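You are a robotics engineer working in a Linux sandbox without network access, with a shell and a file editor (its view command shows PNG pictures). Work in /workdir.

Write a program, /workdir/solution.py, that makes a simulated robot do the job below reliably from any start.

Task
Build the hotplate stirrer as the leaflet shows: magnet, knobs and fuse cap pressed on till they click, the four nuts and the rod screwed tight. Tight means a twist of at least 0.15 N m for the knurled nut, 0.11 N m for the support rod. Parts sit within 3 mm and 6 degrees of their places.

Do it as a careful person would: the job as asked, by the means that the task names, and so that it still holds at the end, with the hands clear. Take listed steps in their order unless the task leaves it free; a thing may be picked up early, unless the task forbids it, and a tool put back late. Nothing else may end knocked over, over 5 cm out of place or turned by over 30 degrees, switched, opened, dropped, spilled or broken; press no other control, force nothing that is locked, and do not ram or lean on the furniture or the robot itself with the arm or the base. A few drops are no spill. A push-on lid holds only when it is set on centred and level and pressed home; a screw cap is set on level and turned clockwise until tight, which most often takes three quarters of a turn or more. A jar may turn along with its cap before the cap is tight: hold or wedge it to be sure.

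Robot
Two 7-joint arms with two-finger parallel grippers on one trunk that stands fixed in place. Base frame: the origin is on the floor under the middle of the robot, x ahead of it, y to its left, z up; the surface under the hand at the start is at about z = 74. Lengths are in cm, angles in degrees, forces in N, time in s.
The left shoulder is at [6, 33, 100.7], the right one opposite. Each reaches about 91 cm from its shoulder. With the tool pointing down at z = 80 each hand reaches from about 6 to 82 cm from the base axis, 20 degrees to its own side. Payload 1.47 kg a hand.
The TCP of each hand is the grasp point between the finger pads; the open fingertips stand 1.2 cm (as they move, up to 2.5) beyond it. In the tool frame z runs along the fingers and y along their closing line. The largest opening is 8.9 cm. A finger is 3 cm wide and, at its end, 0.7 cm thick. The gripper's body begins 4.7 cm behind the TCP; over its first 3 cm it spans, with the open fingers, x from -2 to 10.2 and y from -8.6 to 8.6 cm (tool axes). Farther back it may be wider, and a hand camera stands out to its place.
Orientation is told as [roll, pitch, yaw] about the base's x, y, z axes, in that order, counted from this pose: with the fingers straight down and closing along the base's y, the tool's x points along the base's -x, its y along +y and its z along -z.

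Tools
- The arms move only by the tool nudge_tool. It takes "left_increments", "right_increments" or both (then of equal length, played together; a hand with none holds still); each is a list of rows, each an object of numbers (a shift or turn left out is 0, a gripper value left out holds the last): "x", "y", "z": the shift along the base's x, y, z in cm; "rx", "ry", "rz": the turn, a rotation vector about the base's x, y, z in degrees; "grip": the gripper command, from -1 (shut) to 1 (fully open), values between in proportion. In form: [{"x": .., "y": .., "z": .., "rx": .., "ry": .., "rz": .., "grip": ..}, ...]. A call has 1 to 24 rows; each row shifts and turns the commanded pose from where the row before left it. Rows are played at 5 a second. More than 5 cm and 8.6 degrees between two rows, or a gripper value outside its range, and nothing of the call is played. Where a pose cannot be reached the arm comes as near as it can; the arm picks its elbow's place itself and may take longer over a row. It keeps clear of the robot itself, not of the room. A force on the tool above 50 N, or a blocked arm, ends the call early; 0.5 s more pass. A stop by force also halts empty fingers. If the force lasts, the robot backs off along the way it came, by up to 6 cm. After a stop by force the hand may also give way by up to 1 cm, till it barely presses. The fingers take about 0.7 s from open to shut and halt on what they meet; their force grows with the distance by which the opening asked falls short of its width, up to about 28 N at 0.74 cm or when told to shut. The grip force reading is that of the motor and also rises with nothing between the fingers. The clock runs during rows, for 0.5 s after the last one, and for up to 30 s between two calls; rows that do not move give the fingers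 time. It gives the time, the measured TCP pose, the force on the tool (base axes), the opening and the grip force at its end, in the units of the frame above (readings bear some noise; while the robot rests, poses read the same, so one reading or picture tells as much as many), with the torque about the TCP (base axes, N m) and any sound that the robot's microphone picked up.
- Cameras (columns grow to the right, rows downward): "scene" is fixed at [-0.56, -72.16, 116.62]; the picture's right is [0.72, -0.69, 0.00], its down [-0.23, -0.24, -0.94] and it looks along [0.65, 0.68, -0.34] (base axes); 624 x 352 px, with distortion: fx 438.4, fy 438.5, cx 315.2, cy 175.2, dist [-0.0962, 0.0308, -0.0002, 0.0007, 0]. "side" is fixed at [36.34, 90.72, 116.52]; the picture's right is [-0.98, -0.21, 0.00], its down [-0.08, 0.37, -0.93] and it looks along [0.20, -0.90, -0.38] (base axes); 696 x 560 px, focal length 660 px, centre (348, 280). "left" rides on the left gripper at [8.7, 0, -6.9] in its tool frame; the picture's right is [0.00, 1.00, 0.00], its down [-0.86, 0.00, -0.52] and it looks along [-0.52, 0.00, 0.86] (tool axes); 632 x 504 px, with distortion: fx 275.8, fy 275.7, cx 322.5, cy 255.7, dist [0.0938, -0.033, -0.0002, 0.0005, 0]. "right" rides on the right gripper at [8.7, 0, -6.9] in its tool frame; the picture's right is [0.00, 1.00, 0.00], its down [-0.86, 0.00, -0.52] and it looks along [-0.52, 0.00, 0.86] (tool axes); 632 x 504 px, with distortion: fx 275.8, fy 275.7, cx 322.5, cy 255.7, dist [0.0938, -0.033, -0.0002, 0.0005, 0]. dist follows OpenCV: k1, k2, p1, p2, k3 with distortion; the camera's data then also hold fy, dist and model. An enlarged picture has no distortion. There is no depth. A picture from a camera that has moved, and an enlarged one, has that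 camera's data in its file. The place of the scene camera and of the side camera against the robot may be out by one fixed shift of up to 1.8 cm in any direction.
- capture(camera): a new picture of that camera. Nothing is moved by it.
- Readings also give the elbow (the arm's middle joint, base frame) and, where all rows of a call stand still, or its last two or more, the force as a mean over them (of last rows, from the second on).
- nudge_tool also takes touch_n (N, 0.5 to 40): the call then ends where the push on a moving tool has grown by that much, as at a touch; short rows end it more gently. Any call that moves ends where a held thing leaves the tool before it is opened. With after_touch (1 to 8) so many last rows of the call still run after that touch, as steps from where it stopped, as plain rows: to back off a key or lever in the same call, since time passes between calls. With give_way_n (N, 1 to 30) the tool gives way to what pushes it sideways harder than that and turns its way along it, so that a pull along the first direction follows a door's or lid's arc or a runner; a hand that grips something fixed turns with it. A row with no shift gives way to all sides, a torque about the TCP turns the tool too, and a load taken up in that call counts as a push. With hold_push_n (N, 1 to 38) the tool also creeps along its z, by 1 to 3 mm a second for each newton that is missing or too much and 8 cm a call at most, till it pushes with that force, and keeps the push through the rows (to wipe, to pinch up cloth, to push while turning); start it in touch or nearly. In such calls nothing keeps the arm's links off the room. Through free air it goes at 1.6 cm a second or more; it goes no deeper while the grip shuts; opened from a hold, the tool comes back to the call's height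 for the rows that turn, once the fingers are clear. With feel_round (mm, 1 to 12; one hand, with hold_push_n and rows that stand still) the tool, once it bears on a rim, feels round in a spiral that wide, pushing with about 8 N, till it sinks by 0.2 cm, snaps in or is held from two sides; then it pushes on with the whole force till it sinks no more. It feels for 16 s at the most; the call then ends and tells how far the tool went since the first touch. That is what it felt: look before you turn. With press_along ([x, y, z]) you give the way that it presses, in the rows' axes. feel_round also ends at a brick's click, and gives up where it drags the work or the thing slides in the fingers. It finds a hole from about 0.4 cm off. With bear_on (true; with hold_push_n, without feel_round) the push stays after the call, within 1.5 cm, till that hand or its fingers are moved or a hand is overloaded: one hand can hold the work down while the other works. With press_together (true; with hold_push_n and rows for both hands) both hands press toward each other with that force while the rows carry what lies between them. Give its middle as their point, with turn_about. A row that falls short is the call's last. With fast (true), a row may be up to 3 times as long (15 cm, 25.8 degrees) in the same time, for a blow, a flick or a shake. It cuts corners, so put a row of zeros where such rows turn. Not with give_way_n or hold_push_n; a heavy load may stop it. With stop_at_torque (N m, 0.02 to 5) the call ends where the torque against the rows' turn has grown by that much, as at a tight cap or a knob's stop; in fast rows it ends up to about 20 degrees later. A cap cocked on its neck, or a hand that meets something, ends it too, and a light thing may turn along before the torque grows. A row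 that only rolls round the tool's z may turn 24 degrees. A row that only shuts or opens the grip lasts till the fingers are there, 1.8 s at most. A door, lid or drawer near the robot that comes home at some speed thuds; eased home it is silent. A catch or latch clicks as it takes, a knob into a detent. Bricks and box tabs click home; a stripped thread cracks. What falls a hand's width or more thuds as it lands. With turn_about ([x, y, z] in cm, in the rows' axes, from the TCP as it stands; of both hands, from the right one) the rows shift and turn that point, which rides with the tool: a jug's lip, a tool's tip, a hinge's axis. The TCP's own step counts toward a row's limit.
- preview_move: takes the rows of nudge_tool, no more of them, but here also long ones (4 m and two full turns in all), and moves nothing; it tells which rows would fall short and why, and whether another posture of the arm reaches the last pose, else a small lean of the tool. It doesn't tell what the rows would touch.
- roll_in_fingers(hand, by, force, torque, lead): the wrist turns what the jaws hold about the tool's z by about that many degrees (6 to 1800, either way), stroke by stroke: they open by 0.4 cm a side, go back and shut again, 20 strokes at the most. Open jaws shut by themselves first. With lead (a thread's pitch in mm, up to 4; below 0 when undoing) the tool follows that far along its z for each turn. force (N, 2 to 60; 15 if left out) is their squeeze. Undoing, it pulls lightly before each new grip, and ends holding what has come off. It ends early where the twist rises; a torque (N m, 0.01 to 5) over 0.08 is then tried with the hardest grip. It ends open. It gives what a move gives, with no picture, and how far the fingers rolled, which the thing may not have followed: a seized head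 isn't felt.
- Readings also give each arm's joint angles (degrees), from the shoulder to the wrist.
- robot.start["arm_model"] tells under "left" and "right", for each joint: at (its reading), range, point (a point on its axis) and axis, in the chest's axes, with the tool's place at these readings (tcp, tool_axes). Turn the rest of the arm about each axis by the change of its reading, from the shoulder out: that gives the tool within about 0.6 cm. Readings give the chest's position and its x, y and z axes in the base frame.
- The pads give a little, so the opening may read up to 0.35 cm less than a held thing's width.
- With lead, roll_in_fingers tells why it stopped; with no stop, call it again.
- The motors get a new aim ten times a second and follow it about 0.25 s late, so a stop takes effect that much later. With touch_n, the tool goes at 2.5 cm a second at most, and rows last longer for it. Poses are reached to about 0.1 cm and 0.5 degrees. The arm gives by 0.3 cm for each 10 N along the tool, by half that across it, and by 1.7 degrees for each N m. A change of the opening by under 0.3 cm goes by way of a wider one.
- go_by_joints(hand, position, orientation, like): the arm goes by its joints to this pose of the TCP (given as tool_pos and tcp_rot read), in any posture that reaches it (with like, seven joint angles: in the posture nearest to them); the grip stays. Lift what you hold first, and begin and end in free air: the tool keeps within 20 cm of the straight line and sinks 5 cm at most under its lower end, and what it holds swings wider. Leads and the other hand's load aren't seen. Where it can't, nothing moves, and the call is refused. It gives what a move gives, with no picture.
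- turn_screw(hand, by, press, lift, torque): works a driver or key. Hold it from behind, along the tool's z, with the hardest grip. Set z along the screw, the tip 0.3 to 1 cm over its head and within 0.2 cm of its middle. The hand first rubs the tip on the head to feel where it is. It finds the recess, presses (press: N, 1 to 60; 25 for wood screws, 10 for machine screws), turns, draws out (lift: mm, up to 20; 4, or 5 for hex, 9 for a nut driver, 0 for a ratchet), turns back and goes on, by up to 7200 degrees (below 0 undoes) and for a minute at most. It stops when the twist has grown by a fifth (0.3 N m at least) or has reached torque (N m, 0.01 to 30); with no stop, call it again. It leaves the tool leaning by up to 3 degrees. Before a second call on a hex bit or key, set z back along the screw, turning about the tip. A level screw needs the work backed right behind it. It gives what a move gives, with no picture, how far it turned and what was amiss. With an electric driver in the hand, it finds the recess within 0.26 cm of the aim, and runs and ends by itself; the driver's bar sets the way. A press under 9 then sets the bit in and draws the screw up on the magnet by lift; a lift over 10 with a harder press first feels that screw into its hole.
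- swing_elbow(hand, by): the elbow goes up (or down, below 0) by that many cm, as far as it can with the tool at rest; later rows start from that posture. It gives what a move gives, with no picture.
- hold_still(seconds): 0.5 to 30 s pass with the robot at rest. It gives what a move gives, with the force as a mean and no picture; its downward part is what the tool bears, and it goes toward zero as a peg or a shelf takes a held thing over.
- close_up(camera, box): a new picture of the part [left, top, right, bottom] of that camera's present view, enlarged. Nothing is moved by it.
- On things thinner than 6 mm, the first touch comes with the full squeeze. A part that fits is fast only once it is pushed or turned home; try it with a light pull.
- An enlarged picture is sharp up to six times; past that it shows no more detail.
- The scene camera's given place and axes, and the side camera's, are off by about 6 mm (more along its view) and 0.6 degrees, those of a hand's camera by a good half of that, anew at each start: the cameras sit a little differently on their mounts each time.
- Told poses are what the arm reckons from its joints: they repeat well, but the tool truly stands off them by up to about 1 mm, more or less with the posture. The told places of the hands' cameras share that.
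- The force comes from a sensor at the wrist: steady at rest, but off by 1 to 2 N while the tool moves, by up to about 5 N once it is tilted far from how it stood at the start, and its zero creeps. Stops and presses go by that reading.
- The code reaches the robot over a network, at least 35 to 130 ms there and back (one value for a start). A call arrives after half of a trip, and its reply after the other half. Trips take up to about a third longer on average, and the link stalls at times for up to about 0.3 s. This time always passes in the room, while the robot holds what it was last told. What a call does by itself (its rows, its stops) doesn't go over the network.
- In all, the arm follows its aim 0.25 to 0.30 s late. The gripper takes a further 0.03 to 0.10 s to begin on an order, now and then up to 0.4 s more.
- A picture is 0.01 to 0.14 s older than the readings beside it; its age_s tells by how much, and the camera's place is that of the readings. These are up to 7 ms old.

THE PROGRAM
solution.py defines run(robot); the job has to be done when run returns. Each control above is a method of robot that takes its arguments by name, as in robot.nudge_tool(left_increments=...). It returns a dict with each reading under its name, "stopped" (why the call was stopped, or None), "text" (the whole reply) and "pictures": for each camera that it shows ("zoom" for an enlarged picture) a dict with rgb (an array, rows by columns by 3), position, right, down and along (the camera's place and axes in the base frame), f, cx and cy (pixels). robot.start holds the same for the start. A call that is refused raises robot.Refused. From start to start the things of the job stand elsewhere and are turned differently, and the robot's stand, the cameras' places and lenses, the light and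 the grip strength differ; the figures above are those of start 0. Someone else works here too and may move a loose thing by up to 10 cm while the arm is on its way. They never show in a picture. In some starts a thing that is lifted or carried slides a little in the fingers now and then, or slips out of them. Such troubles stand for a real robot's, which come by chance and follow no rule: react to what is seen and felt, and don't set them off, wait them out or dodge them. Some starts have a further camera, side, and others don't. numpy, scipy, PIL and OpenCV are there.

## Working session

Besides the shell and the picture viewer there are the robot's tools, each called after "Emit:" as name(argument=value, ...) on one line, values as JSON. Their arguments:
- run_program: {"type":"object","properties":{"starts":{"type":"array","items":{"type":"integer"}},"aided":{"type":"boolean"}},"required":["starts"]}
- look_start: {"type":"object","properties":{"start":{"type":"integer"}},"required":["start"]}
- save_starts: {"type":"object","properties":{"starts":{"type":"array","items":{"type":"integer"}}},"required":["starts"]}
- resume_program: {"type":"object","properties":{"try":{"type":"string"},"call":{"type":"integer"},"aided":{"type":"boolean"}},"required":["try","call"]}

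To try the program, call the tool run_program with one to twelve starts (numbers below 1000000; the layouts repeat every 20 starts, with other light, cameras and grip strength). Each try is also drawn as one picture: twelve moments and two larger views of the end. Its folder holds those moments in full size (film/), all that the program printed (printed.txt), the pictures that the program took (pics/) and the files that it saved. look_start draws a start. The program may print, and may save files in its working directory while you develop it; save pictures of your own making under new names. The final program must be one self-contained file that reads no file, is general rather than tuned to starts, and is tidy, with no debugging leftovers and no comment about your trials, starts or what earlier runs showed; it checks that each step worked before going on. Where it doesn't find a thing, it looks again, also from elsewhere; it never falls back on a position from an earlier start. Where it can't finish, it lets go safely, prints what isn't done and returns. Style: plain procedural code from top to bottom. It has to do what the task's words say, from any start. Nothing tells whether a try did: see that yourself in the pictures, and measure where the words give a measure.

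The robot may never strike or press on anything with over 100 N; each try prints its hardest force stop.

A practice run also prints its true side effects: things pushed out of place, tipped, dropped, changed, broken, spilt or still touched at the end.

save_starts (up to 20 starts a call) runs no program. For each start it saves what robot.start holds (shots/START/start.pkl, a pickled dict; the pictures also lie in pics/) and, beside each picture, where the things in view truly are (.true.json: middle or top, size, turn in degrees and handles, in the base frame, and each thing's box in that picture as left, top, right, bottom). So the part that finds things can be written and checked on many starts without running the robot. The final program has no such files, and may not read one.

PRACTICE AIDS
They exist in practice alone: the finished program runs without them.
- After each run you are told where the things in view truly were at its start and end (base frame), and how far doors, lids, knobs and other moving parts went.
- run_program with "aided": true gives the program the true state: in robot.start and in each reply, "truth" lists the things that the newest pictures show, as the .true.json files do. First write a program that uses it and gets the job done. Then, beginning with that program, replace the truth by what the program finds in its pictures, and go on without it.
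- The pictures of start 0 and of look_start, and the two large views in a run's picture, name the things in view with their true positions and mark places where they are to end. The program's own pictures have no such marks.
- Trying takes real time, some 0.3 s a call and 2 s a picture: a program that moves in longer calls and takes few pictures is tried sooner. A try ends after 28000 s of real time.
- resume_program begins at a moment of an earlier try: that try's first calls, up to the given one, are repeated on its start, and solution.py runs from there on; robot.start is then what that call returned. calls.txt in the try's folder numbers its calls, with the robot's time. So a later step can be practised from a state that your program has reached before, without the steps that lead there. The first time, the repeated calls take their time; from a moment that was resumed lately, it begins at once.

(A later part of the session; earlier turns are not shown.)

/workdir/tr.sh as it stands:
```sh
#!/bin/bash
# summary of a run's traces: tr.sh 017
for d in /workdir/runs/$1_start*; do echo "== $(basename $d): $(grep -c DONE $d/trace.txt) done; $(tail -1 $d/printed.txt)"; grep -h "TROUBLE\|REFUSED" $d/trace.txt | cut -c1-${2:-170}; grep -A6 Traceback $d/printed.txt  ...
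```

Emit:
run_program(starts=[1048,1051,1056,1058,1053,1055,1044,1049,1047,1042,1057,1059])

```text
start 1048: the program ran to its end; ended at 1741 s after 977 calls; force stops 0; side effects: none; picture: runs/034_start1048/film.png
truly, at the start (base frame, cm): hotplate housing middle [57.8, 2.6, 78.7], turned -84.0 degrees; stirrer motor middle [67.2, -16.7, 76.6], turned -76.0 degrees; circuit board middle [66.8, -41.2, 76.9], turned -72.0 degrees; control panel middle [85.7, -32.3, 75.0], turned -102.0 degrees; fuse middle [61.0, 25.5, 76.2], turned -90.0 degrees; heat shield middle [56.5, 38.5, 76.7], turned -90.0 degrees; ceramic spacer middle [74.6, 7.5, 75.0], turned 82.0 degrees; ceramic spacer middle [77.5, -25.9, 75.6], turned 136.0 degrees; ceramic spacer middle [56.9, -23.9, 75.6], turned -70.0 degrees; ceramic spacer middle [45.7, -18.4, 75.0], turned 158.0 degrees; heater plate middle [73.5, 38.5, 76.9], turned -90.0 degrees; white top plate middle [73.5, 21.5, 77.4], turned -90.0 degrees; ring magnet middle [75.7, -16.9, 75.1], turned 119.0 degrees; red knob middle [82.6, -16.6, 75.2], turned 78.0 degrees; blue knob middle [49.2, -32.9, 75.5], turned 147.0 degrees; fuse cap middle [46.9, 27.5, 75.0], turned -81.0 degrees
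truly, at the end (base frame, cm): hotplate housing middle [54.5, 1.8, 78.7], turned -84.0 degrees; stirrer motor middle [56.7, 2.1, 77.4], turned -60.0 degrees; circuit board middle [45.6, 0.9, 79.5], turned -84.0 degrees; control panel middle [45.7, 0.9, 80.5], turned -84.0 degrees; fuse middle [66.3, -2.0, 81.4], turned -114.0 degrees; heat shield middle [56.7, 2.0, 80.3], turned -84.0 degrees; ceramic spacer middle [51.1, 6.6, 81.0], turned -152.0 degrees; ceramic spacer middle [62.2, -2.4, 81.0], turned -69.0 degrees; ceramic spacer middle [61.2, 7.6, 81.0], turned 176.0 degrees; heater plate middle [56.7, 2.0, 82.7], turned -84.0 degrees; white top plate middle [56.6, 2.1, 82.6], turned -84.0 degrees; ring magnet middle [56.7, 2.1, 79.1], turned 142.0 degrees; red knob middle [44.5, 5.4, 81.1], turned 105.0 degrees; blue knob middle [45.5, -3.8, 81.1], turned 139.0 degrees; fuse cap middle [66.3, -2.0, 82.5], turned -4.0 degrees; knurled nut middle [61.1, 7.5, 82.7], turned -134.0 degrees
setback: the fingers missed the cap
setback: the fingers missed the cap
robot time 1740, real 3946, cpu 127, calls 976, MB 235

start 1051: the program ran to its end; ended at 1685 s after 952 calls; force stops 0; side effects: none; picture: runs/034_start1051/film.png
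truly, at the start (base frame, cm): hotplate housing middle [53.2, 8.0, 78.7], turned -87.0 degrees; stirrer motor middle [38.2, -10.3, 76.6], turned 10.0 degrees; circuit board middle [47.4, -37.5, 76.5], turned -170.0 degrees; control panel middle [63.3, -25.8, 76.1], turned -77.0 degrees; fuse middle [46.0, 30.5, 76.2], turned -90.0 degrees; heat shield middle [41.5, 43.5, 76.7], turned -90.0 degrees; ceramic spacer middle [37.8, -33.9, 75.6], turned -21.0 degrees; ceramic spacer middle [34.1, -15.4, 75.6], turned 38.0 degrees; ceramic spacer middle [59.3, -14.6, 75.6], turned 49.0 degrees; ceramic spacer middle [31.6, -24.8, 74.7], turned 93.0 degrees; heater plate middle [58.5, 43.5, 76.9], turned -90.0 degrees; white top plate middle [58.5, 26.5, 77.4], turned -90.0 degrees; ring magnet middle [75.5, -30.2, 74.5], turned -127.0 degrees; red knob middle [30.8, -9.8, 74.9], turned 86.0 degrees; blue knob middle [36.1, -0.4, 74.9], turned -45.0 degrees; fuse cap middle [72.9, 41.7, 75.0], turned -99.0 degrees
truly, at the end (base frame, cm): hotplate housing middle [44.3, 6.8, 78.7], turned -86.0 degrees; stirrer motor middle [46.5, 7.0, 77.4], turned 48.0 degrees; circuit board middle [35.3, 6.1, 79.5], turned -86.0 degrees; control panel middle [35.5, 6.2, 80.5], turned -86.0 degrees; fuse middle [55.9, 2.7, 81.4], turned -149.0 degrees; heat shield middle [46.5, 6.9, 80.3], turned -176.0 degrees; ceramic spacer middle [41.1, 11.6, 81.0], turned 26.0 degrees; ceramic spacer middle [51.9, 2.3, 81.0], turned 29.0 degrees; ceramic spacer middle [41.9, 1.6, 81.0], turned 81.0 degrees; ceramic spacer middle [51.1, 12.3, 81.0], turned 82.0 degrees; heater plate middle [46.5, 6.9, 82.7], turned -176.0 degrees; white top plate middle [46.4, 7.0, 82.6], turned -86.0 degrees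; ring magnet middle [46.5, 7.0, 79.1], turned -86.0 degrees; red knob middle [34.4, 10.7, 81.1], turned 9.0 degrees; blue knob middle [35.1, 1.5, 81.1], turned 11.0 degrees; fuse cap middle [56.0, 2.6, 82.5], turned -141.0 degrees
setback: the fingers missed the blue knob
setback: the nut has left the fingers
robot time 1685, real 3887, cpu 124, calls 952, MB 236

start 1056: the program ran to its end; ended at 1631 s after 934 calls; force stops 0; side effects: none; picture: runs/034_start1056/film.png
truly, at the start (base frame, cm): hotplate housing middle [60.5, 3.7, 78.7], turned -88.0 degrees; stirrer motor middle [77.4, -12.6, 76.5], turned 31.0 degrees; circuit board middle [55.6, -42.8, 76.5], turned 152.0 degrees; control panel middle [71.6, -33.5, 76.1], turned -90.0 degrees; fuse middle [56.0, 25.5, 76.2], turned -90.0 degrees; heat shield middle [51.5, 38.5, 76.7], turned -90.0 degrees; ceramic spacer middle [41.9, -34.5, 75.0], turned 38.0 degrees; ceramic spacer middle [42.1, -14.1, 75.0], turned 62.0 degrees; ceramic spacer middle [43.9, -29.3, 75.6], turned -56.0 degrees; ceramic spacer middle [79.6, -27.1, 75.0], turned 57.0 degrees; heater plate middle [68.5, 38.5, 76.9], turned -90.0 degrees; white top plate middle [68.5, 21.5, 77.4], turned -90.0 degrees; ring magnet middle [51.0, -20.3, 75.1], turned -170.0 degrees; red knob middle [66.8, -15.2, 75.5], turned -45.0 degrees; blue knob middle [90.6, -24.5, 74.9], turned -31.0 degrees; fuse cap middle [40.8, 25.0, 75.0], turned 93.0 degrees
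truly, at the end (base frame, cm): hotplate housing middle [51.6, 1.0, 78.7], turned -87.0 degrees; stirrer motor middle [53.8, 1.1, 77.4], turned 39.0 degrees; circuit board middle [42.6, 0.5, 79.5], turned -87.0 degrees; control panel middle [42.7, 0.6, 80.5], turned -87.0 degrees; fuse middle [63.1, -3.5, 81.4], turned -110.0 degrees; heat shield middle [53.7, 1.1, 80.3], turned -87.0 degrees; ceramic spacer middle [58.4, 6.3, 81.0], turned 74.0 degrees; ceramic spacer middle [58.9, -3.7, 81.0], turned 61.0 degrees; ceramic spacer middle [48.4, 5.8, 81.0], turned -17.0 degrees; ceramic spacer middle [48.9, -4.2, 81.0], turned -62.0 degrees; heater plate middle [53.7, 1.1, 82.7], turned -88.0 degrees; white top plate middle [53.8, 1.2, 82.6], turned -87.0 degrees; ring magnet middle [53.8, 1.1, 79.1], turned -151.0 degrees; red knob middle [41.8, 5.1, 81.1], turned -9.0 degrees; blue knob middle [42.2, -4.1, 81.1], turned 7.0 degrees; fuse cap middle [63.2, -3.5, 82.5], turned 80.0 degrees
robot time 1631, real 3944, cpu 116, calls 934, MB 211

start 1058: the program ran to its end; ended at 1456 s after 807 calls; force stops 0; side effects: none; picture: runs/034_start1058/film.png
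truly, at the start (base frame, cm): hotplate housing middle [61.0, 2.1, 78.7], turned -85.0 degrees; stirrer motor middle [66.4, -16.0, 76.6], turned 107.0 degrees; circuit board middle [47.0, -41.1, 76.5], turned -7.0 degrees; control panel middle [65.3, -35.1, 75.9], turned -94.0 degrees; fuse middle [54.1, 25.1, 76.2], turned -91.0 degrees; heat shield middle [49.8, 38.1, 76.7], turned -91.0 degrees; ceramic spacer middle [42.6, -8.7, 75.0], turned -157.0 degrees; ceramic spacer middle [56.3, -36.1, 75.6], turned 153.0 degrees; ceramic spacer middle [73.8, -41.1, 75.6], turned -36.0 degrees; ceramic spacer middle [41.7, -15.0, 75.0], turned -78.0 degrees; heater plate middle [66.8, 37.9, 76.9], turned -91.0 degrees; white top plate middle [66.5, 20.9, 77.4], turned -91.0 degrees; ring magnet middle [74.9, -25.8, 75.1], turned -155.0 degrees; red knob middle [41.0, -33.4, 74.9], turned -58.0 degrees; blue knob middle [46.8, -31.0, 75.5], turned -58.0 degrees; fuse cap middle [43.3, 27.0, 75.6], turned 101.0 degrees
truly, at the end (base frame, cm): hotplate housing middle [50.9, 0.8, 78.7], turned -85.0 degrees; stirrer motor middle [53.1, 0.9, 77.4], turned 103.0 degrees; circuit board middle [41.9, 0.0, 79.5], turned -85.0 degrees; control panel middle [42.1, 0.0, 80.5], turned -85.0 degrees; fuse middle [62.7, -3.3, 81.4], turned -109.0 degrees; heat shield middle [53.1, 1.0, 80.3], turned -175.0 degrees; ceramic spacer middle [57.6, 6.4, 81.0], turned -168.0 degrees; ceramic spacer middle [47.7, 5.5, 81.0], turned -163.0 degrees; ceramic spacer middle [48.5, -4.4, 81.0], turned 5.0 degrees; ceramic spacer middle [58.5, -3.6, 81.0], turned -81.0 degrees; heater plate middle [53.1, 0.9, 82.7], turned -85.0 degrees; white top plate middle [53.0, 0.9, 82.6], turned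 -85.0 degrees; ring magnet middle [53.1, 0.9, 79.1], turned -118.0 degrees; red knob middle [41.0, 4.5, 81.1], turned 41.0 degrees; blue knob middle [41.7, -4.6, 81.1], turned -62.0 degrees; fuse cap middle [62.6, -3.2, 82.5], turned 76.0 degrees
robot time 1456, real 3425, cpu 97, calls 807, MB 213

start 1053: the program ran to its end; ended at 386 s after 188 calls; force stops 0; side effects: none; picture: runs/034_start1053/film.png
truly, at the start (base frame, cm): hotplate housing middle [62.2, -2.3, 78.7], turned 94.0 degrees; stirrer motor middle [81.3, 2.8, 76.1], turned 174.0 degrees; circuit board middle [67.0, -38.5, 77.3], turned -90.0 degrees; control panel middle [76.6, -38.5, 76.1], turned -90.0 degrees; fuse middle [60.8, 21.0, 76.2], turned -86.0 degrees; heat shield middle [55.3, 33.7, 76.7], turned -86.0 degrees; ceramic spacer middle [54.3, -40.6, 75.6], turned 140.0 degrees; ceramic spacer middle [92.3, -35.4, 75.0], turned 93.0 degrees; ceramic spacer middle [60.6, -13.7, 75.0], turned -130.0 degrees; ceramic spacer middle [80.5, -21.9, 75.6], turned 44.0 degrees; heater plate middle [72.3, 34.9, 76.9], turned -86.0 degrees; white top plate middle [73.6, 18.0, 77.4], turned -86.0 degrees; ring magnet middle [60.4, -22.0, 75.1], turned 121.0 degrees; red knob middle [73.5, -19.0, 75.5], turned 38.0 degrees; blue knob middle [50.6, -35.6, 75.5], turned 169.0 degrees; fuse cap middle [63.9, 13.7, 75.6], turned -123.0 degrees
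truly, at the end (base frame, cm): hotplate housing middle [56.2, -4.1, 78.7], turned 93.0 degrees; stirrer motor middle [81.3, 2.8, 76.1], turned 174.0 degrees; circuit board middle [67.0, -38.5, 77.3], turned -90.0 degrees; control panel middle [76.6, -38.5, 76.1], turned -90.0 degrees; fuse middle [44.6, 0.3, 81.4], turned -100.0 degrees; heat shield middle [55.3, 33.7, 76.7], turned -86.0 degrees; ceramic spacer middle [54.3, -40.6, 75.6], turned 140.0 degrees; ceramic spacer middle [92.3, -35.4, 75.0], turned 93.0 degrees; ceramic spacer middle [60.6, -13.7, 75.0], turned -130.0 degrees; ceramic spacer middle [80.5, -21.9, 75.6], turned 44.0 degrees; heater plate middle [72.3, 34.9, 76.9], turned -86.0 degrees; white top plate middle [73.6, 18.0, 77.4], turned -86.0 degrees; ring magnet middle [60.4, -22.0, 75.1], turned 121.0 degrees; red knob middle [73.5, -19.0, 75.5], turned 38.0 degrees; blue knob middle [50.6, -35.6, 75.5], turned 169.0 degrees; fuse cap middle [63.9, 13.7, 75.6], turned -123.0 degrees
setback: the fuse is not in its seat
Stopped: no fuse was found. Not done: fuse, board, motor, cap, panel, magnet, red knob, blue knob, shield, spacer, spacer, spacer, spacer, heater, nut, nut, nut, nut, top, rod
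robot time 386, real 663, cpu 51, calls 188, MB 236

start 1055: the program ran to its end; ended at 1654 s after 939 calls; force stops 0; side effects: none; picture: runs/034_start1055/film.png
truly, at the start (base frame, cm): hotplate housing middle [61.9, 2.8, 78.7], turned -92.0 degrees; stirrer motor middle [63.2, -12.4, 76.6], turned -59.0 degrees; circuit board middle [42.1, -22.0, 76.3], turned 92.0 degrees; control panel middle [80.1, -38.4, 75.4], turned -9.0 degrees; fuse middle [55.8, 25.7, 76.2], turned -89.0 degrees; heat shield middle [51.1, 38.7, 76.7], turned -89.0 degrees; ceramic spacer middle [44.5, 2.0, 75.0], turned -90.0 degrees; ceramic spacer middle [74.3, -21.7, 75.6], turned 131.0 degrees; ceramic spacer middle [42.0, -10.1, 74.7], turned -82.0 degrees; ceramic spacer middle [51.4, -39.8, 75.6], turned -171.0 degrees; heater plate middle [68.1, 38.9, 76.9], turned -89.0 degrees; white top plate middle [68.3, 21.9, 77.4], turned -89.0 degrees; ring magnet middle [42.5, -4.2, 74.5], turned 147.0 degrees; red knob middle [55.2, -8.8, 75.3], turned -13.0 degrees; blue knob middle [42.3, -38.2, 75.2], turned 130.0 degrees; fuse cap middle [40.4, 6.5, 75.0], turned -12.0 degrees
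truly, at the end (base frame, cm): hotplate housing middle [50.9, 2.7, 78.7], turned -91.0 degrees; stirrer motor middle [53.1, 2.7, 77.4], turned -22.0 degrees; circuit board middle [41.8, 2.8, 79.5], turned -91.0 degrees; control panel middle [41.9, 2.8, 80.5], turned -91.0 degrees; fuse middle [62.3, -2.5, 81.4], turned -112.0 degrees; heat shield middle [53.0, 2.6, 80.3], turned -91.0 degrees; ceramic spacer middle [58.2, 7.5, 81.0], turned -86.0 degrees; ceramic spacer middle [48.0, -2.2, 81.0], turned 152.0 degrees; ceramic spacer middle [58.0, -2.5, 81.0], turned -78.0 degrees; ceramic spacer middle [48.1, 7.8, 81.0], turned -120.0 degrees; heater plate middle [53.1, 2.6, 82.7], turned -91.0 degrees; white top plate middle [53.1, 2.5, 82.6], turned -91.0 degrees; ring magnet middle [53.1, 2.7, 79.1], turned 124.0 degrees; red knob middle [41.3, 7.4, 81.1], turned -75.0 degrees; blue knob middle [41.2, -1.8, 81.1], turned 135.0 degrees; fuse cap middle [62.2, -2.5, 82.5], turned 10.0 degrees
robot time 1654, real 3773, cpu 117, calls 936, MB 211

start 1044: the program ran to its end; ended at 1756 s after 963 calls; force stops 0; side effects: none; picture: runs/034_start1044/film.png
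truly, at the start (base frame, cm): hotplate housing middle [46.0, -3.0, 78.7], turned -90.0 degrees; stirrer motor middle [56.5, -19.5, 76.6], turned -90.0 degrees; circuit board middle [44.6, -48.3, 76.7], turned -140.0 degrees; control panel middle [65.0, -37.2, 75.5], turned 38.0 degrees; fuse middle [42.4, 20.4, 76.2], turned -89.0 degrees; heat shield middle [37.8, 33.3, 76.7], turned -89.0 degrees; ceramic spacer middle [33.2, -37.5, 75.6], turned -123.0 degrees; ceramic spacer middle [49.3, -38.7, 75.6], turned 78.0 degrees; ceramic spacer middle [29.4, -33.1, 75.6], turned -139.0 degrees; ceramic spacer middle [62.6, -18.0, 74.7], turned -86.0 degrees; heater plate middle [54.8, 33.5, 76.9], turned -89.0 degrees; white top plate middle [55.0, 16.5, 77.4], turned -89.0 degrees; ring magnet middle [59.3, -26.0, 75.1], turned -108.0 degrees; red knob middle [46.5, -15.5, 75.5], turned -46.0 degrees; blue knob middle [28.1, -22.9, 75.4], turned 76.0 degrees; fuse cap middle [27.4, -5.8, 75.0], turned 114.0 degrees
truly, at the end (base frame, cm): hotplate housing middle [42.8, -3.7, 78.7], turned -90.0 degrees; stirrer motor middle [45.0, -3.6, 77.4], turned -47.0 degrees; circuit board middle [33.8, -3.7, 79.5], turned -89.0 degrees; control panel middle [34.0, -3.8, 80.5], turned -90.0 degrees; fuse middle [54.2, -8.5, 81.4], turned -112.0 degrees; heat shield middle [45.0, -3.7, 80.3], turned -90.0 degrees; ceramic spacer middle [50.0, -8.6, 81.0], turned -59.0 degrees; ceramic spacer middle [39.9, 1.4, 81.0], turned 156.0 degrees; ceramic spacer middle [50.0, 1.5, 81.0], turned 136.0 degrees; ceramic spacer middle [40.0, -8.6, 81.0], turned 136.0 degrees; heater plate middle [45.0, -3.7, 82.7], turned -90.0 degrees; white top plate middle [44.9, -3.7, 82.6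], turned -89.0 degrees; ring magnet middle [45.0, -3.6, 79.1], turned -78.0 degrees; red knob middle [33.2, 0.9, 81.1], turned -54.0 degrees; blue knob middle [33.3, -8.3, 81.1], turned 97.0 degrees; fuse cap middle [54.2, -8.6, 82.5], turned 85.0 degrees
setback: the nut has left the fingers
robot time 1756, real 4166, cpu 121, calls 963, MB 233

start 1049: the program ran to its end; ended at 1611 s after 868 calls; force stops 0; side effects: none; picture: runs/034_start1049/film.png
truly, at the start (base frame, cm): hotplate housing middle [56.2, 2.6, 78.7], turned -87.0 degrees; stirrer motor middle [77.1, -25.8, 76.1], turned 32.0 degrees; circuit board middle [51.6, -37.4, 77.0], turned -173.0 degrees; control panel middle [66.6, -33.5, 76.1], turned -90.0 degrees; fuse middle [51.9, 25.7, 76.2], turned -85.0 degrees; heat shield middle [46.3, 38.3, 76.7], turned -85.0 degrees; ceramic spacer middle [66.4, -12.5, 75.6], turned 163.0 degrees; ceramic spacer middle [54.0, -19.3, 75.6], turned -18.0 degrees; ceramic spacer middle [39.5, -12.8, 75.6], turned -101.0 degrees; ceramic spacer middle [46.9, -28.1, 75.6], turned -15.0 degrees; heater plate middle [63.2, 39.8, 76.9], turned -85.0 degrees; white top plate middle [64.7, 22.9, 77.4], turned -85.0 degrees; ring magnet middle [72.1, -15.1, 75.0], turned -76.0 degrees; red knob middle [38.9, 4.9, 74.9], turned -165.0 degrees; blue knob middle [61.5, -16.1, 75.5], turned 44.0 degrees; fuse cap middle [46.4, 21.1, 75.6], turned 149.0 degrees
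truly, at the end (base frame, cm): hotplate housing middle [49.2, 2.0, 78.7], turned -87.0 degrees; stirrer motor middle [51.4, 2.2, 77.4], turned 68.0 degrees; circuit board middle [40.2, 1.6, 79.5], turned -87.0 degrees; control panel middle [40.4, 1.6, 80.5], turned -87.0 degrees; fuse middle [60.8, -2.4, 81.4], turned -115.0 degrees; heat shield middle [51.3, 2.1, 80.3], turned -87.0 degrees; ceramic spacer middle [46.6, -3.1, 81.0], turned -178.0 degrees; ceramic spacer middle [46.2, 6.9, 81.0], turned -4.0 degrees; ceramic spacer middle [56.2, 7.4, 81.0], turned -89.0 degrees; ceramic spacer middle [56.7, -2.6, 81.0], turned 3.0 degrees; heater plate middle [51.4, 2.1, 82.7], turned -87.0 degrees; white top plate middle [51.3, 2.0, 82.6], turned -87.0 degrees; ring magnet middle [51.4, 2.2, 79.1], turned -49.0 degrees; red knob middle [39.4, 6.1, 81.1], turned 119.0 degrees; blue knob middle [39.9, -3.1, 81.1], turned -8.0 degrees; fuse cap middle [60.8, -2.4, 82.5], turned 136.0 degrees
setback: the fingers missed the nut
robot time 1611, real 3788, cpu 127, calls 868, MB 252

start 1047: the program ran to its end; ended at 421 s after 214 calls; force stops 0; side effects: none; picture: runs/034_start1047/film.png
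truly, at the start (base frame, cm): hotplate housing middle [67.1, -7.4, 78.7], turned -89.0 degrees; stirrer motor middle [76.5, -24.5, 76.6], turned -90.0 degrees; circuit board middle [67.1, -51.0, 76.9], turned 93.0 degrees; control panel middle [83.4, -45.6, 75.2], turned 68.0 degrees; fuse middle [58.8, 15.8, 76.2], turned -88.0 degrees; heat shield middle [53.9, 28.7, 76.7], turned -88.0 degrees; ceramic spacer middle [51.7, -21.6, 75.6], turned 19.0 degrees; ceramic spacer middle [83.4, -32.2, 74.7], turned 94.0 degrees; ceramic spacer middle [78.3, -32.3, 75.6], turned 72.0 degrees; ceramic spacer middle [56.1, -18.6, 75.0], turned 140.0 degrees; heater plate middle [70.9, 29.2, 76.9], turned -88.0 degrees; white top plate middle [71.4, 12.2, 77.4], turned -88.0 degrees; ring magnet middle [71.8, -30.9, 75.1], turned -7.0 degrees; red knob middle [47.9, -43.9, 75.3], turned 91.0 degrees; blue knob middle [59.0, -50.2, 75.5], turned 131.0 degrees; fuse cap middle [50.3, -12.5, 75.0], turned -45.0 degrees
truly, at the end (base frame, cm): hotplate housing middle [54.9, -11.0, 78.7], turned -89.0 degrees; stirrer motor middle [76.5, -24.5, 76.6], turned -90.0 degrees; circuit board middle [67.1, -51.0, 76.9], turned 93.0 degrees; control panel middle [83.4, -45.6, 75.2], turned 68.0 degrees; fuse middle [66.3, -15.7, 81.4], turned -108.0 degrees; heat shield middle [53.9, 28.7, 76.7], turned -88.0 degrees; ceramic spacer middle [51.7, -21.6, 75.6], turned 19.0 degrees; ceramic spacer middle [83.4, -32.2, 74.7], turned 94.0 degrees; ceramic spacer middle [78.3, -32.3, 75.6], turned 72.0 degrees; ceramic spacer middle [63.6, -29.9, 75.6], turned 134.0 degrees; heater plate middle [70.9, 29.2, 76.9], turned -88.0 degrees; white top plate middle [71.4, 12.2, 77.4],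 turned -88.0 degrees; ring magnet middle [71.8, -30.9, 75.1], turned -7.0 degrees; red knob middle [47.9, -43.9, 75.3], turned 91.0 degrees; blue knob middle [59.0, -50.2, 75.5], turned 131.0 degrees; fuse cap middle [55.7, -26.5, 75.6], turned -62.0 degrees
Stopped: no board was found. Not done: board, motor, cap, panel, magnet, red knob, blue knob, shield, spacer, spacer, spacer, spacer, heater, nut, nut, nut, nut, top, rod
robot time 421, real 718, cpu 55, calls 214, MB 236

start 1042: the program ran to its end; ended at 1483 s after 833 calls; force stops 0; side effects: none; picture: runs/034_start1042/film.png
truly, at the start (base frame, cm): hotplate housing middle [58.5, 1.6, 78.7], turned -92.0 degrees; stirrer motor middle [77.7, -15.3, 76.4], turned 97.0 degrees; circuit board middle [62.0, -33.5, 77.3], turned -90.0 degrees; control panel middle [71.6, -33.5, 76.1], turned -90.0 degrees; fuse middle [54.3, 27.4, 76.2], turned -88.0 degrees; heat shield middle [49.4, 40.3, 76.7], turned -88.0 degrees; ceramic spacer middle [44.2, -14.8, 75.6], turned -52.0 degrees; ceramic spacer middle [53.2, -39.1, 75.6], turned 89.0 degrees; ceramic spacer middle [44.1, -23.5, 75.6], turned -96.0 degrees; ceramic spacer middle [57.9, -14.1, 75.6], turned 95.0 degrees; heater plate middle [66.4, 40.7, 76.9], turned -88.0 degrees; white top plate middle [66.9, 23.7, 77.4], turned -88.0 degrees; ring magnet middle [73.6, -21.6, 75.1], turned 100.0 degrees; red knob middle [42.4, -33.6, 75.3], turned 96.0 degrees; blue knob middle [83.8, -31.3, 74.9], turned -170.0 degrees; fuse cap middle [88.8, 27.8, 75.0], turned 63.0 degrees
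truly, at the end (base frame, cm): hotplate housing middle [50.6, 1.3, 78.7], turned -92.0 degrees; stirrer motor middle [52.8, 1.2, 77.4], turned 92.0 degrees; circuit board middle [41.5, 1.6, 79.5], turned -92.0 degrees; control panel middle [41.7, 1.6, 80.5], turned -92.0 degrees; fuse middle [61.8, -4.1, 81.4], turned -114.0 degrees; heat shield middle [52.8, 1.2, 80.3], turned -92.0 degrees; ceramic spacer middle [57.5, -3.9, 81.0], turned -66.0 degrees; ceramic spacer middle [48.0, 6.4, 81.0], turned 143.0 degrees; ceramic spacer middle [58.0, 6.0, 81.0], turned -80.0 degrees; ceramic spacer middle [47.6, -3.5, 81.0], turned 107.0 degrees; heater plate middle [52.8, 1.2, 82.7], turned -92.0 degrees; white top plate middle [52.7, 1.2, 82.6], turned -92.0 degrees; ring magnet middle [52.8, 1.2, 79.1], turned 124.0 degrees; red knob middle [41.1, 6.2, 81.1], turned 164.0 degrees; blue knob middle [40.8, -3.0, 81.1], turned -127.0 degrees; fuse cap middle [61.8, -4.1, 82.5], turned 42.0 degrees
robot time 1483, real 3606, cpu 106, calls 833, MB 235

start 1057: the program ran to its end; ended at 1606 s after 895 calls; force stops 0; side effects: none; picture: runs/034_start1057/film.png
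truly, at the start (base frame, cm): hotplate housing middle [58.1, -6.8, 78.7], turned -93.0 degrees; stirrer motor middle [46.1, -27.2, 76.6], turned -68.0 degrees; circuit board middle [52.2, -43.0, 77.3], turned -171.0 degrees; control panel middle [71.8, -44.3, 75.6], turned -67.0 degrees; fuse middle [50.6, 16.6, 76.2], turned -91.0 degrees; heat shield middle [46.4, 29.7, 76.7], turned -91.0 degrees; ceramic spacer middle [35.8, -2.3, 75.0], turned 62.0 degrees; ceramic spacer middle [35.8, -30.5, 75.0], turned -171.0 degrees; ceramic spacer middle [52.7, -33.8, 75.6], turned 125.0 degrees; ceramic spacer middle [48.1, -18.6, 75.0], turned 108.0 degrees; heater plate middle [63.4, 29.3, 76.9], turned -91.0 degrees; white top plate middle [63.0, 12.3, 77.4], turned -91.0 degrees; ring magnet middle [66.5, -32.5, 75.1], turned -90.0 degrees; red knob middle [53.6, -20.1, 75.5], turned -72.0 degrees; blue knob middle [47.5, -53.3, 75.3], turned 108.0 degrees; fuse cap middle [35.4, -11.8, 75.0], turned -119.0 degrees
truly, at the end (base frame, cm): hotplate housing middle [46.1, -8.0, 78.7], turned -93.0 degrees; stirrer motor middle [48.2, -8.1, 77.4], turned -72.0 degrees; circuit board middle [37.1, -7.5, 79.5], turned -93.0 degrees; control panel middle [37.2, -7.5, 80.5], turned -93.0 degrees; fuse middle [57.1, -13.7, 81.4], turned -118.0 degrees; heat shield middle [48.3, -8.2, 80.3], turned -94.0 degrees; ceramic spacer middle [53.5, -3.4, 81.0], turned 59.0 degrees; ceramic spacer middle [53.0, -13.4, 81.0], turned -151.0 degrees; ceramic spacer middle [43.0, -12.9, 81.0], turned 162.0 degrees; ceramic spacer middle [43.6, -2.8, 81.0], turned 127.0 degrees; heater plate middle [48.3, -8.2, 82.7], turned -94.0 degrees; white top plate middle [48.2, -8.2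, 82.6], turned -94.0 degrees; ring magnet middle [48.2, -8.1, 79.1], turned -65.0 degrees; red knob middle [36.7, -2.9, 81.1], turned -84.0 degrees; blue knob middle [36.2, -12.1, 81.1], turned 131.0 degrees; fuse cap middle [57.1, -13.6, 82.5], turned -139.0 degrees
robot time 1606, real 3859, cpu 116, calls 895, MB 252

start 1059: the program ran to its end; ended at 1569 s after 858 calls; force stops 0; side effects: none; picture: runs/034_start1059/film.png
truly, at the start (base frame, cm): hotplate housing middle [59.0, 2.3, 78.7], turned -95.0 degrees; stirrer motor middle [43.9, -25.8, 76.6], turned -83.0 degrees; circuit board middle [56.3, -28.5, 76.9], turned 30.0 degrees; control panel middle [71.6, -33.5, 76.1], turned -90.0 degrees; fuse middle [57.4, 25.8, 76.2], turned -92.0 degrees; heat shield middle [53.4, 39.0, 76.7], turned -92.0 degrees; ceramic spacer middle [42.6, 5.8, 75.0], turned 39.0 degrees; ceramic spacer middle [78.8, -15.8, 75.0], turned 54.0 degrees; ceramic spacer middle [79.3, -43.0, 75.0], turned 85.0 degrees; ceramic spacer middle [78.7, -19.6, 75.0], turned 89.0 degrees; heater plate middle [70.4, 38.3, 76.9], turned -92.0 degrees; white top plate middle [69.7, 21.3, 77.4], turned -92.0 degrees; ring magnet middle [55.6, -38.7, 75.1], turned -97.0 degrees; red knob middle [84.0, -32.2, 74.9], turned -43.0 degrees; blue knob middle [43.1, -16.0, 75.4], turned 45.0 degrees; fuse cap middle [41.3, 19.8, 75.0], turned 89.0 degrees
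truly, at the end (base frame, cm): hotplate housing middle [52.2, 1.8, 78.7], turned -94.0 degrees; stirrer motor middle [54.3, 1.7, 77.4], turned -40.0 degrees; circuit board middle [43.1, 2.4, 79.5], turned -93.0 degrees; control panel middle [43.3, 2.4, 80.5], turned -94.0 degrees; fuse middle [63.2, -4.0, 81.4], turned -119.0 degrees; heat shield middle [54.2, 1.6, 80.3], turned -94.0 degrees; ceramic spacer middle [59.7, 6.3, 81.0], turned 75.0 degrees; ceramic spacer middle [49.7, 7.1, 81.0], turned 179.0 degrees; ceramic spacer middle [49.0, -3.0, 81.0], turned -5.0 degrees; ceramic spacer middle [59.0, -3.7, 81.0], turned 28.0 degrees; heater plate middle [54.4, 1.6, 82.7], turned -94.0 degrees; white top plate middle [54.3, 1.5, 82.6], turned -94.0 degrees; ring magnet middle [54.3, 1.7, 79.1], turned -56.0 degrees; red knob middle [42.8, 7.0, 81.1], turned -38.0 degrees; blue knob middle [42.3, -2.2, 81.1], turned -23.0 degrees; fuse cap middle [63.2, -4.0, 82.5], turned 76.0 degrees
robot time 1569, real 3789, cpu 103, calls 858, MB 211
```

```bash
cd /workdir; ls runs | tail -15; ./tr.sh 034 | head -80
```

```text
033_start125
033_start126
033_start129
034_start1042
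034_start1044
034_start1047
034_start1048
034_start1049
034_start1051
034_start1053
034_start1055
034_start1056
034_start1057
034_start1058
034_start1059
== 034_start1042: 20 done; robot time 1483, real 3606, cpu 106, calls 833, MB 235
== 034_start1044: 20 done; robot time 1756, real 4166, cpu 121, calls 963, MB 233
[529 957 1951] TROUBLE in build_in RuntimeError('the nut has left the fingers')
== 034_start1047: 1 done; robot time 421, real 718, cpu 55, calls 214, MB 236
[213 416 713] TROUBLE in build_in LookupError('no board was found')
== 034_start1048: 20 done; robot time 1740, real 3946, cpu 127, calls 976, MB 235
[148 287 544] TROUBLE in build_in RuntimeError('the fingers missed the cap')
[166 317 602] REFUSED go_by_joints it found no way there; nothing moved
[183 351 670] TROUBLE in build_in RuntimeError('the fingers missed the cap')
== 034_start1049: 20 done; robot time 1611, real 3788, cpu 127, calls 868, MB 252
[668 1208 2723] TROUBLE in build_in RuntimeError('the fingers missed the nut')
== 034_start1051: 20 done; robot time 1685, real 3887, cpu 124, calls 952, MB 236
[27 67 175] TROUBLE in set_housing RuntimeError('the fingers missed the blue knob')
[502 855 1509] TROUBLE in build_in RuntimeError('the nut has left the fingers')
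== 034_start1053: 0 done; robot time 386, real 663, cpu 51, calls 188, MB 236
[92 196 387] TROUBLE in build_in RuntimeError('the fuse is not in its seat')
[187 382 659] TROUBLE in build_in LookupError('no fuse was found')
== 034_start1055: 20 done; robot time 1654, real 3773, cpu 117, calls 936, MB 211
[394 674 1208] REFUSED go_by_joints it found no way there; nothing moved
[394 674 1208] REFUSED go_by_joints it found no way there; nothing moved
[394 674 1209] REFUSED go_by_joints it found no way there; nothing moved
== 034_start1056: 20 done; robot time 1631, real 3944, cpu 116, calls 934, MB 211
== 034_start1057: 20 done; robot time 1606, real 3859, cpu 116, calls 895, MB 252
== 034_start1058: 20 done; robot time 1456, real 3425, cpu 97, calls 807, MB 213
== 034_start1059: 20 done; robot time 1569, real 3789, cpu 103, calls 858, MB 211
```

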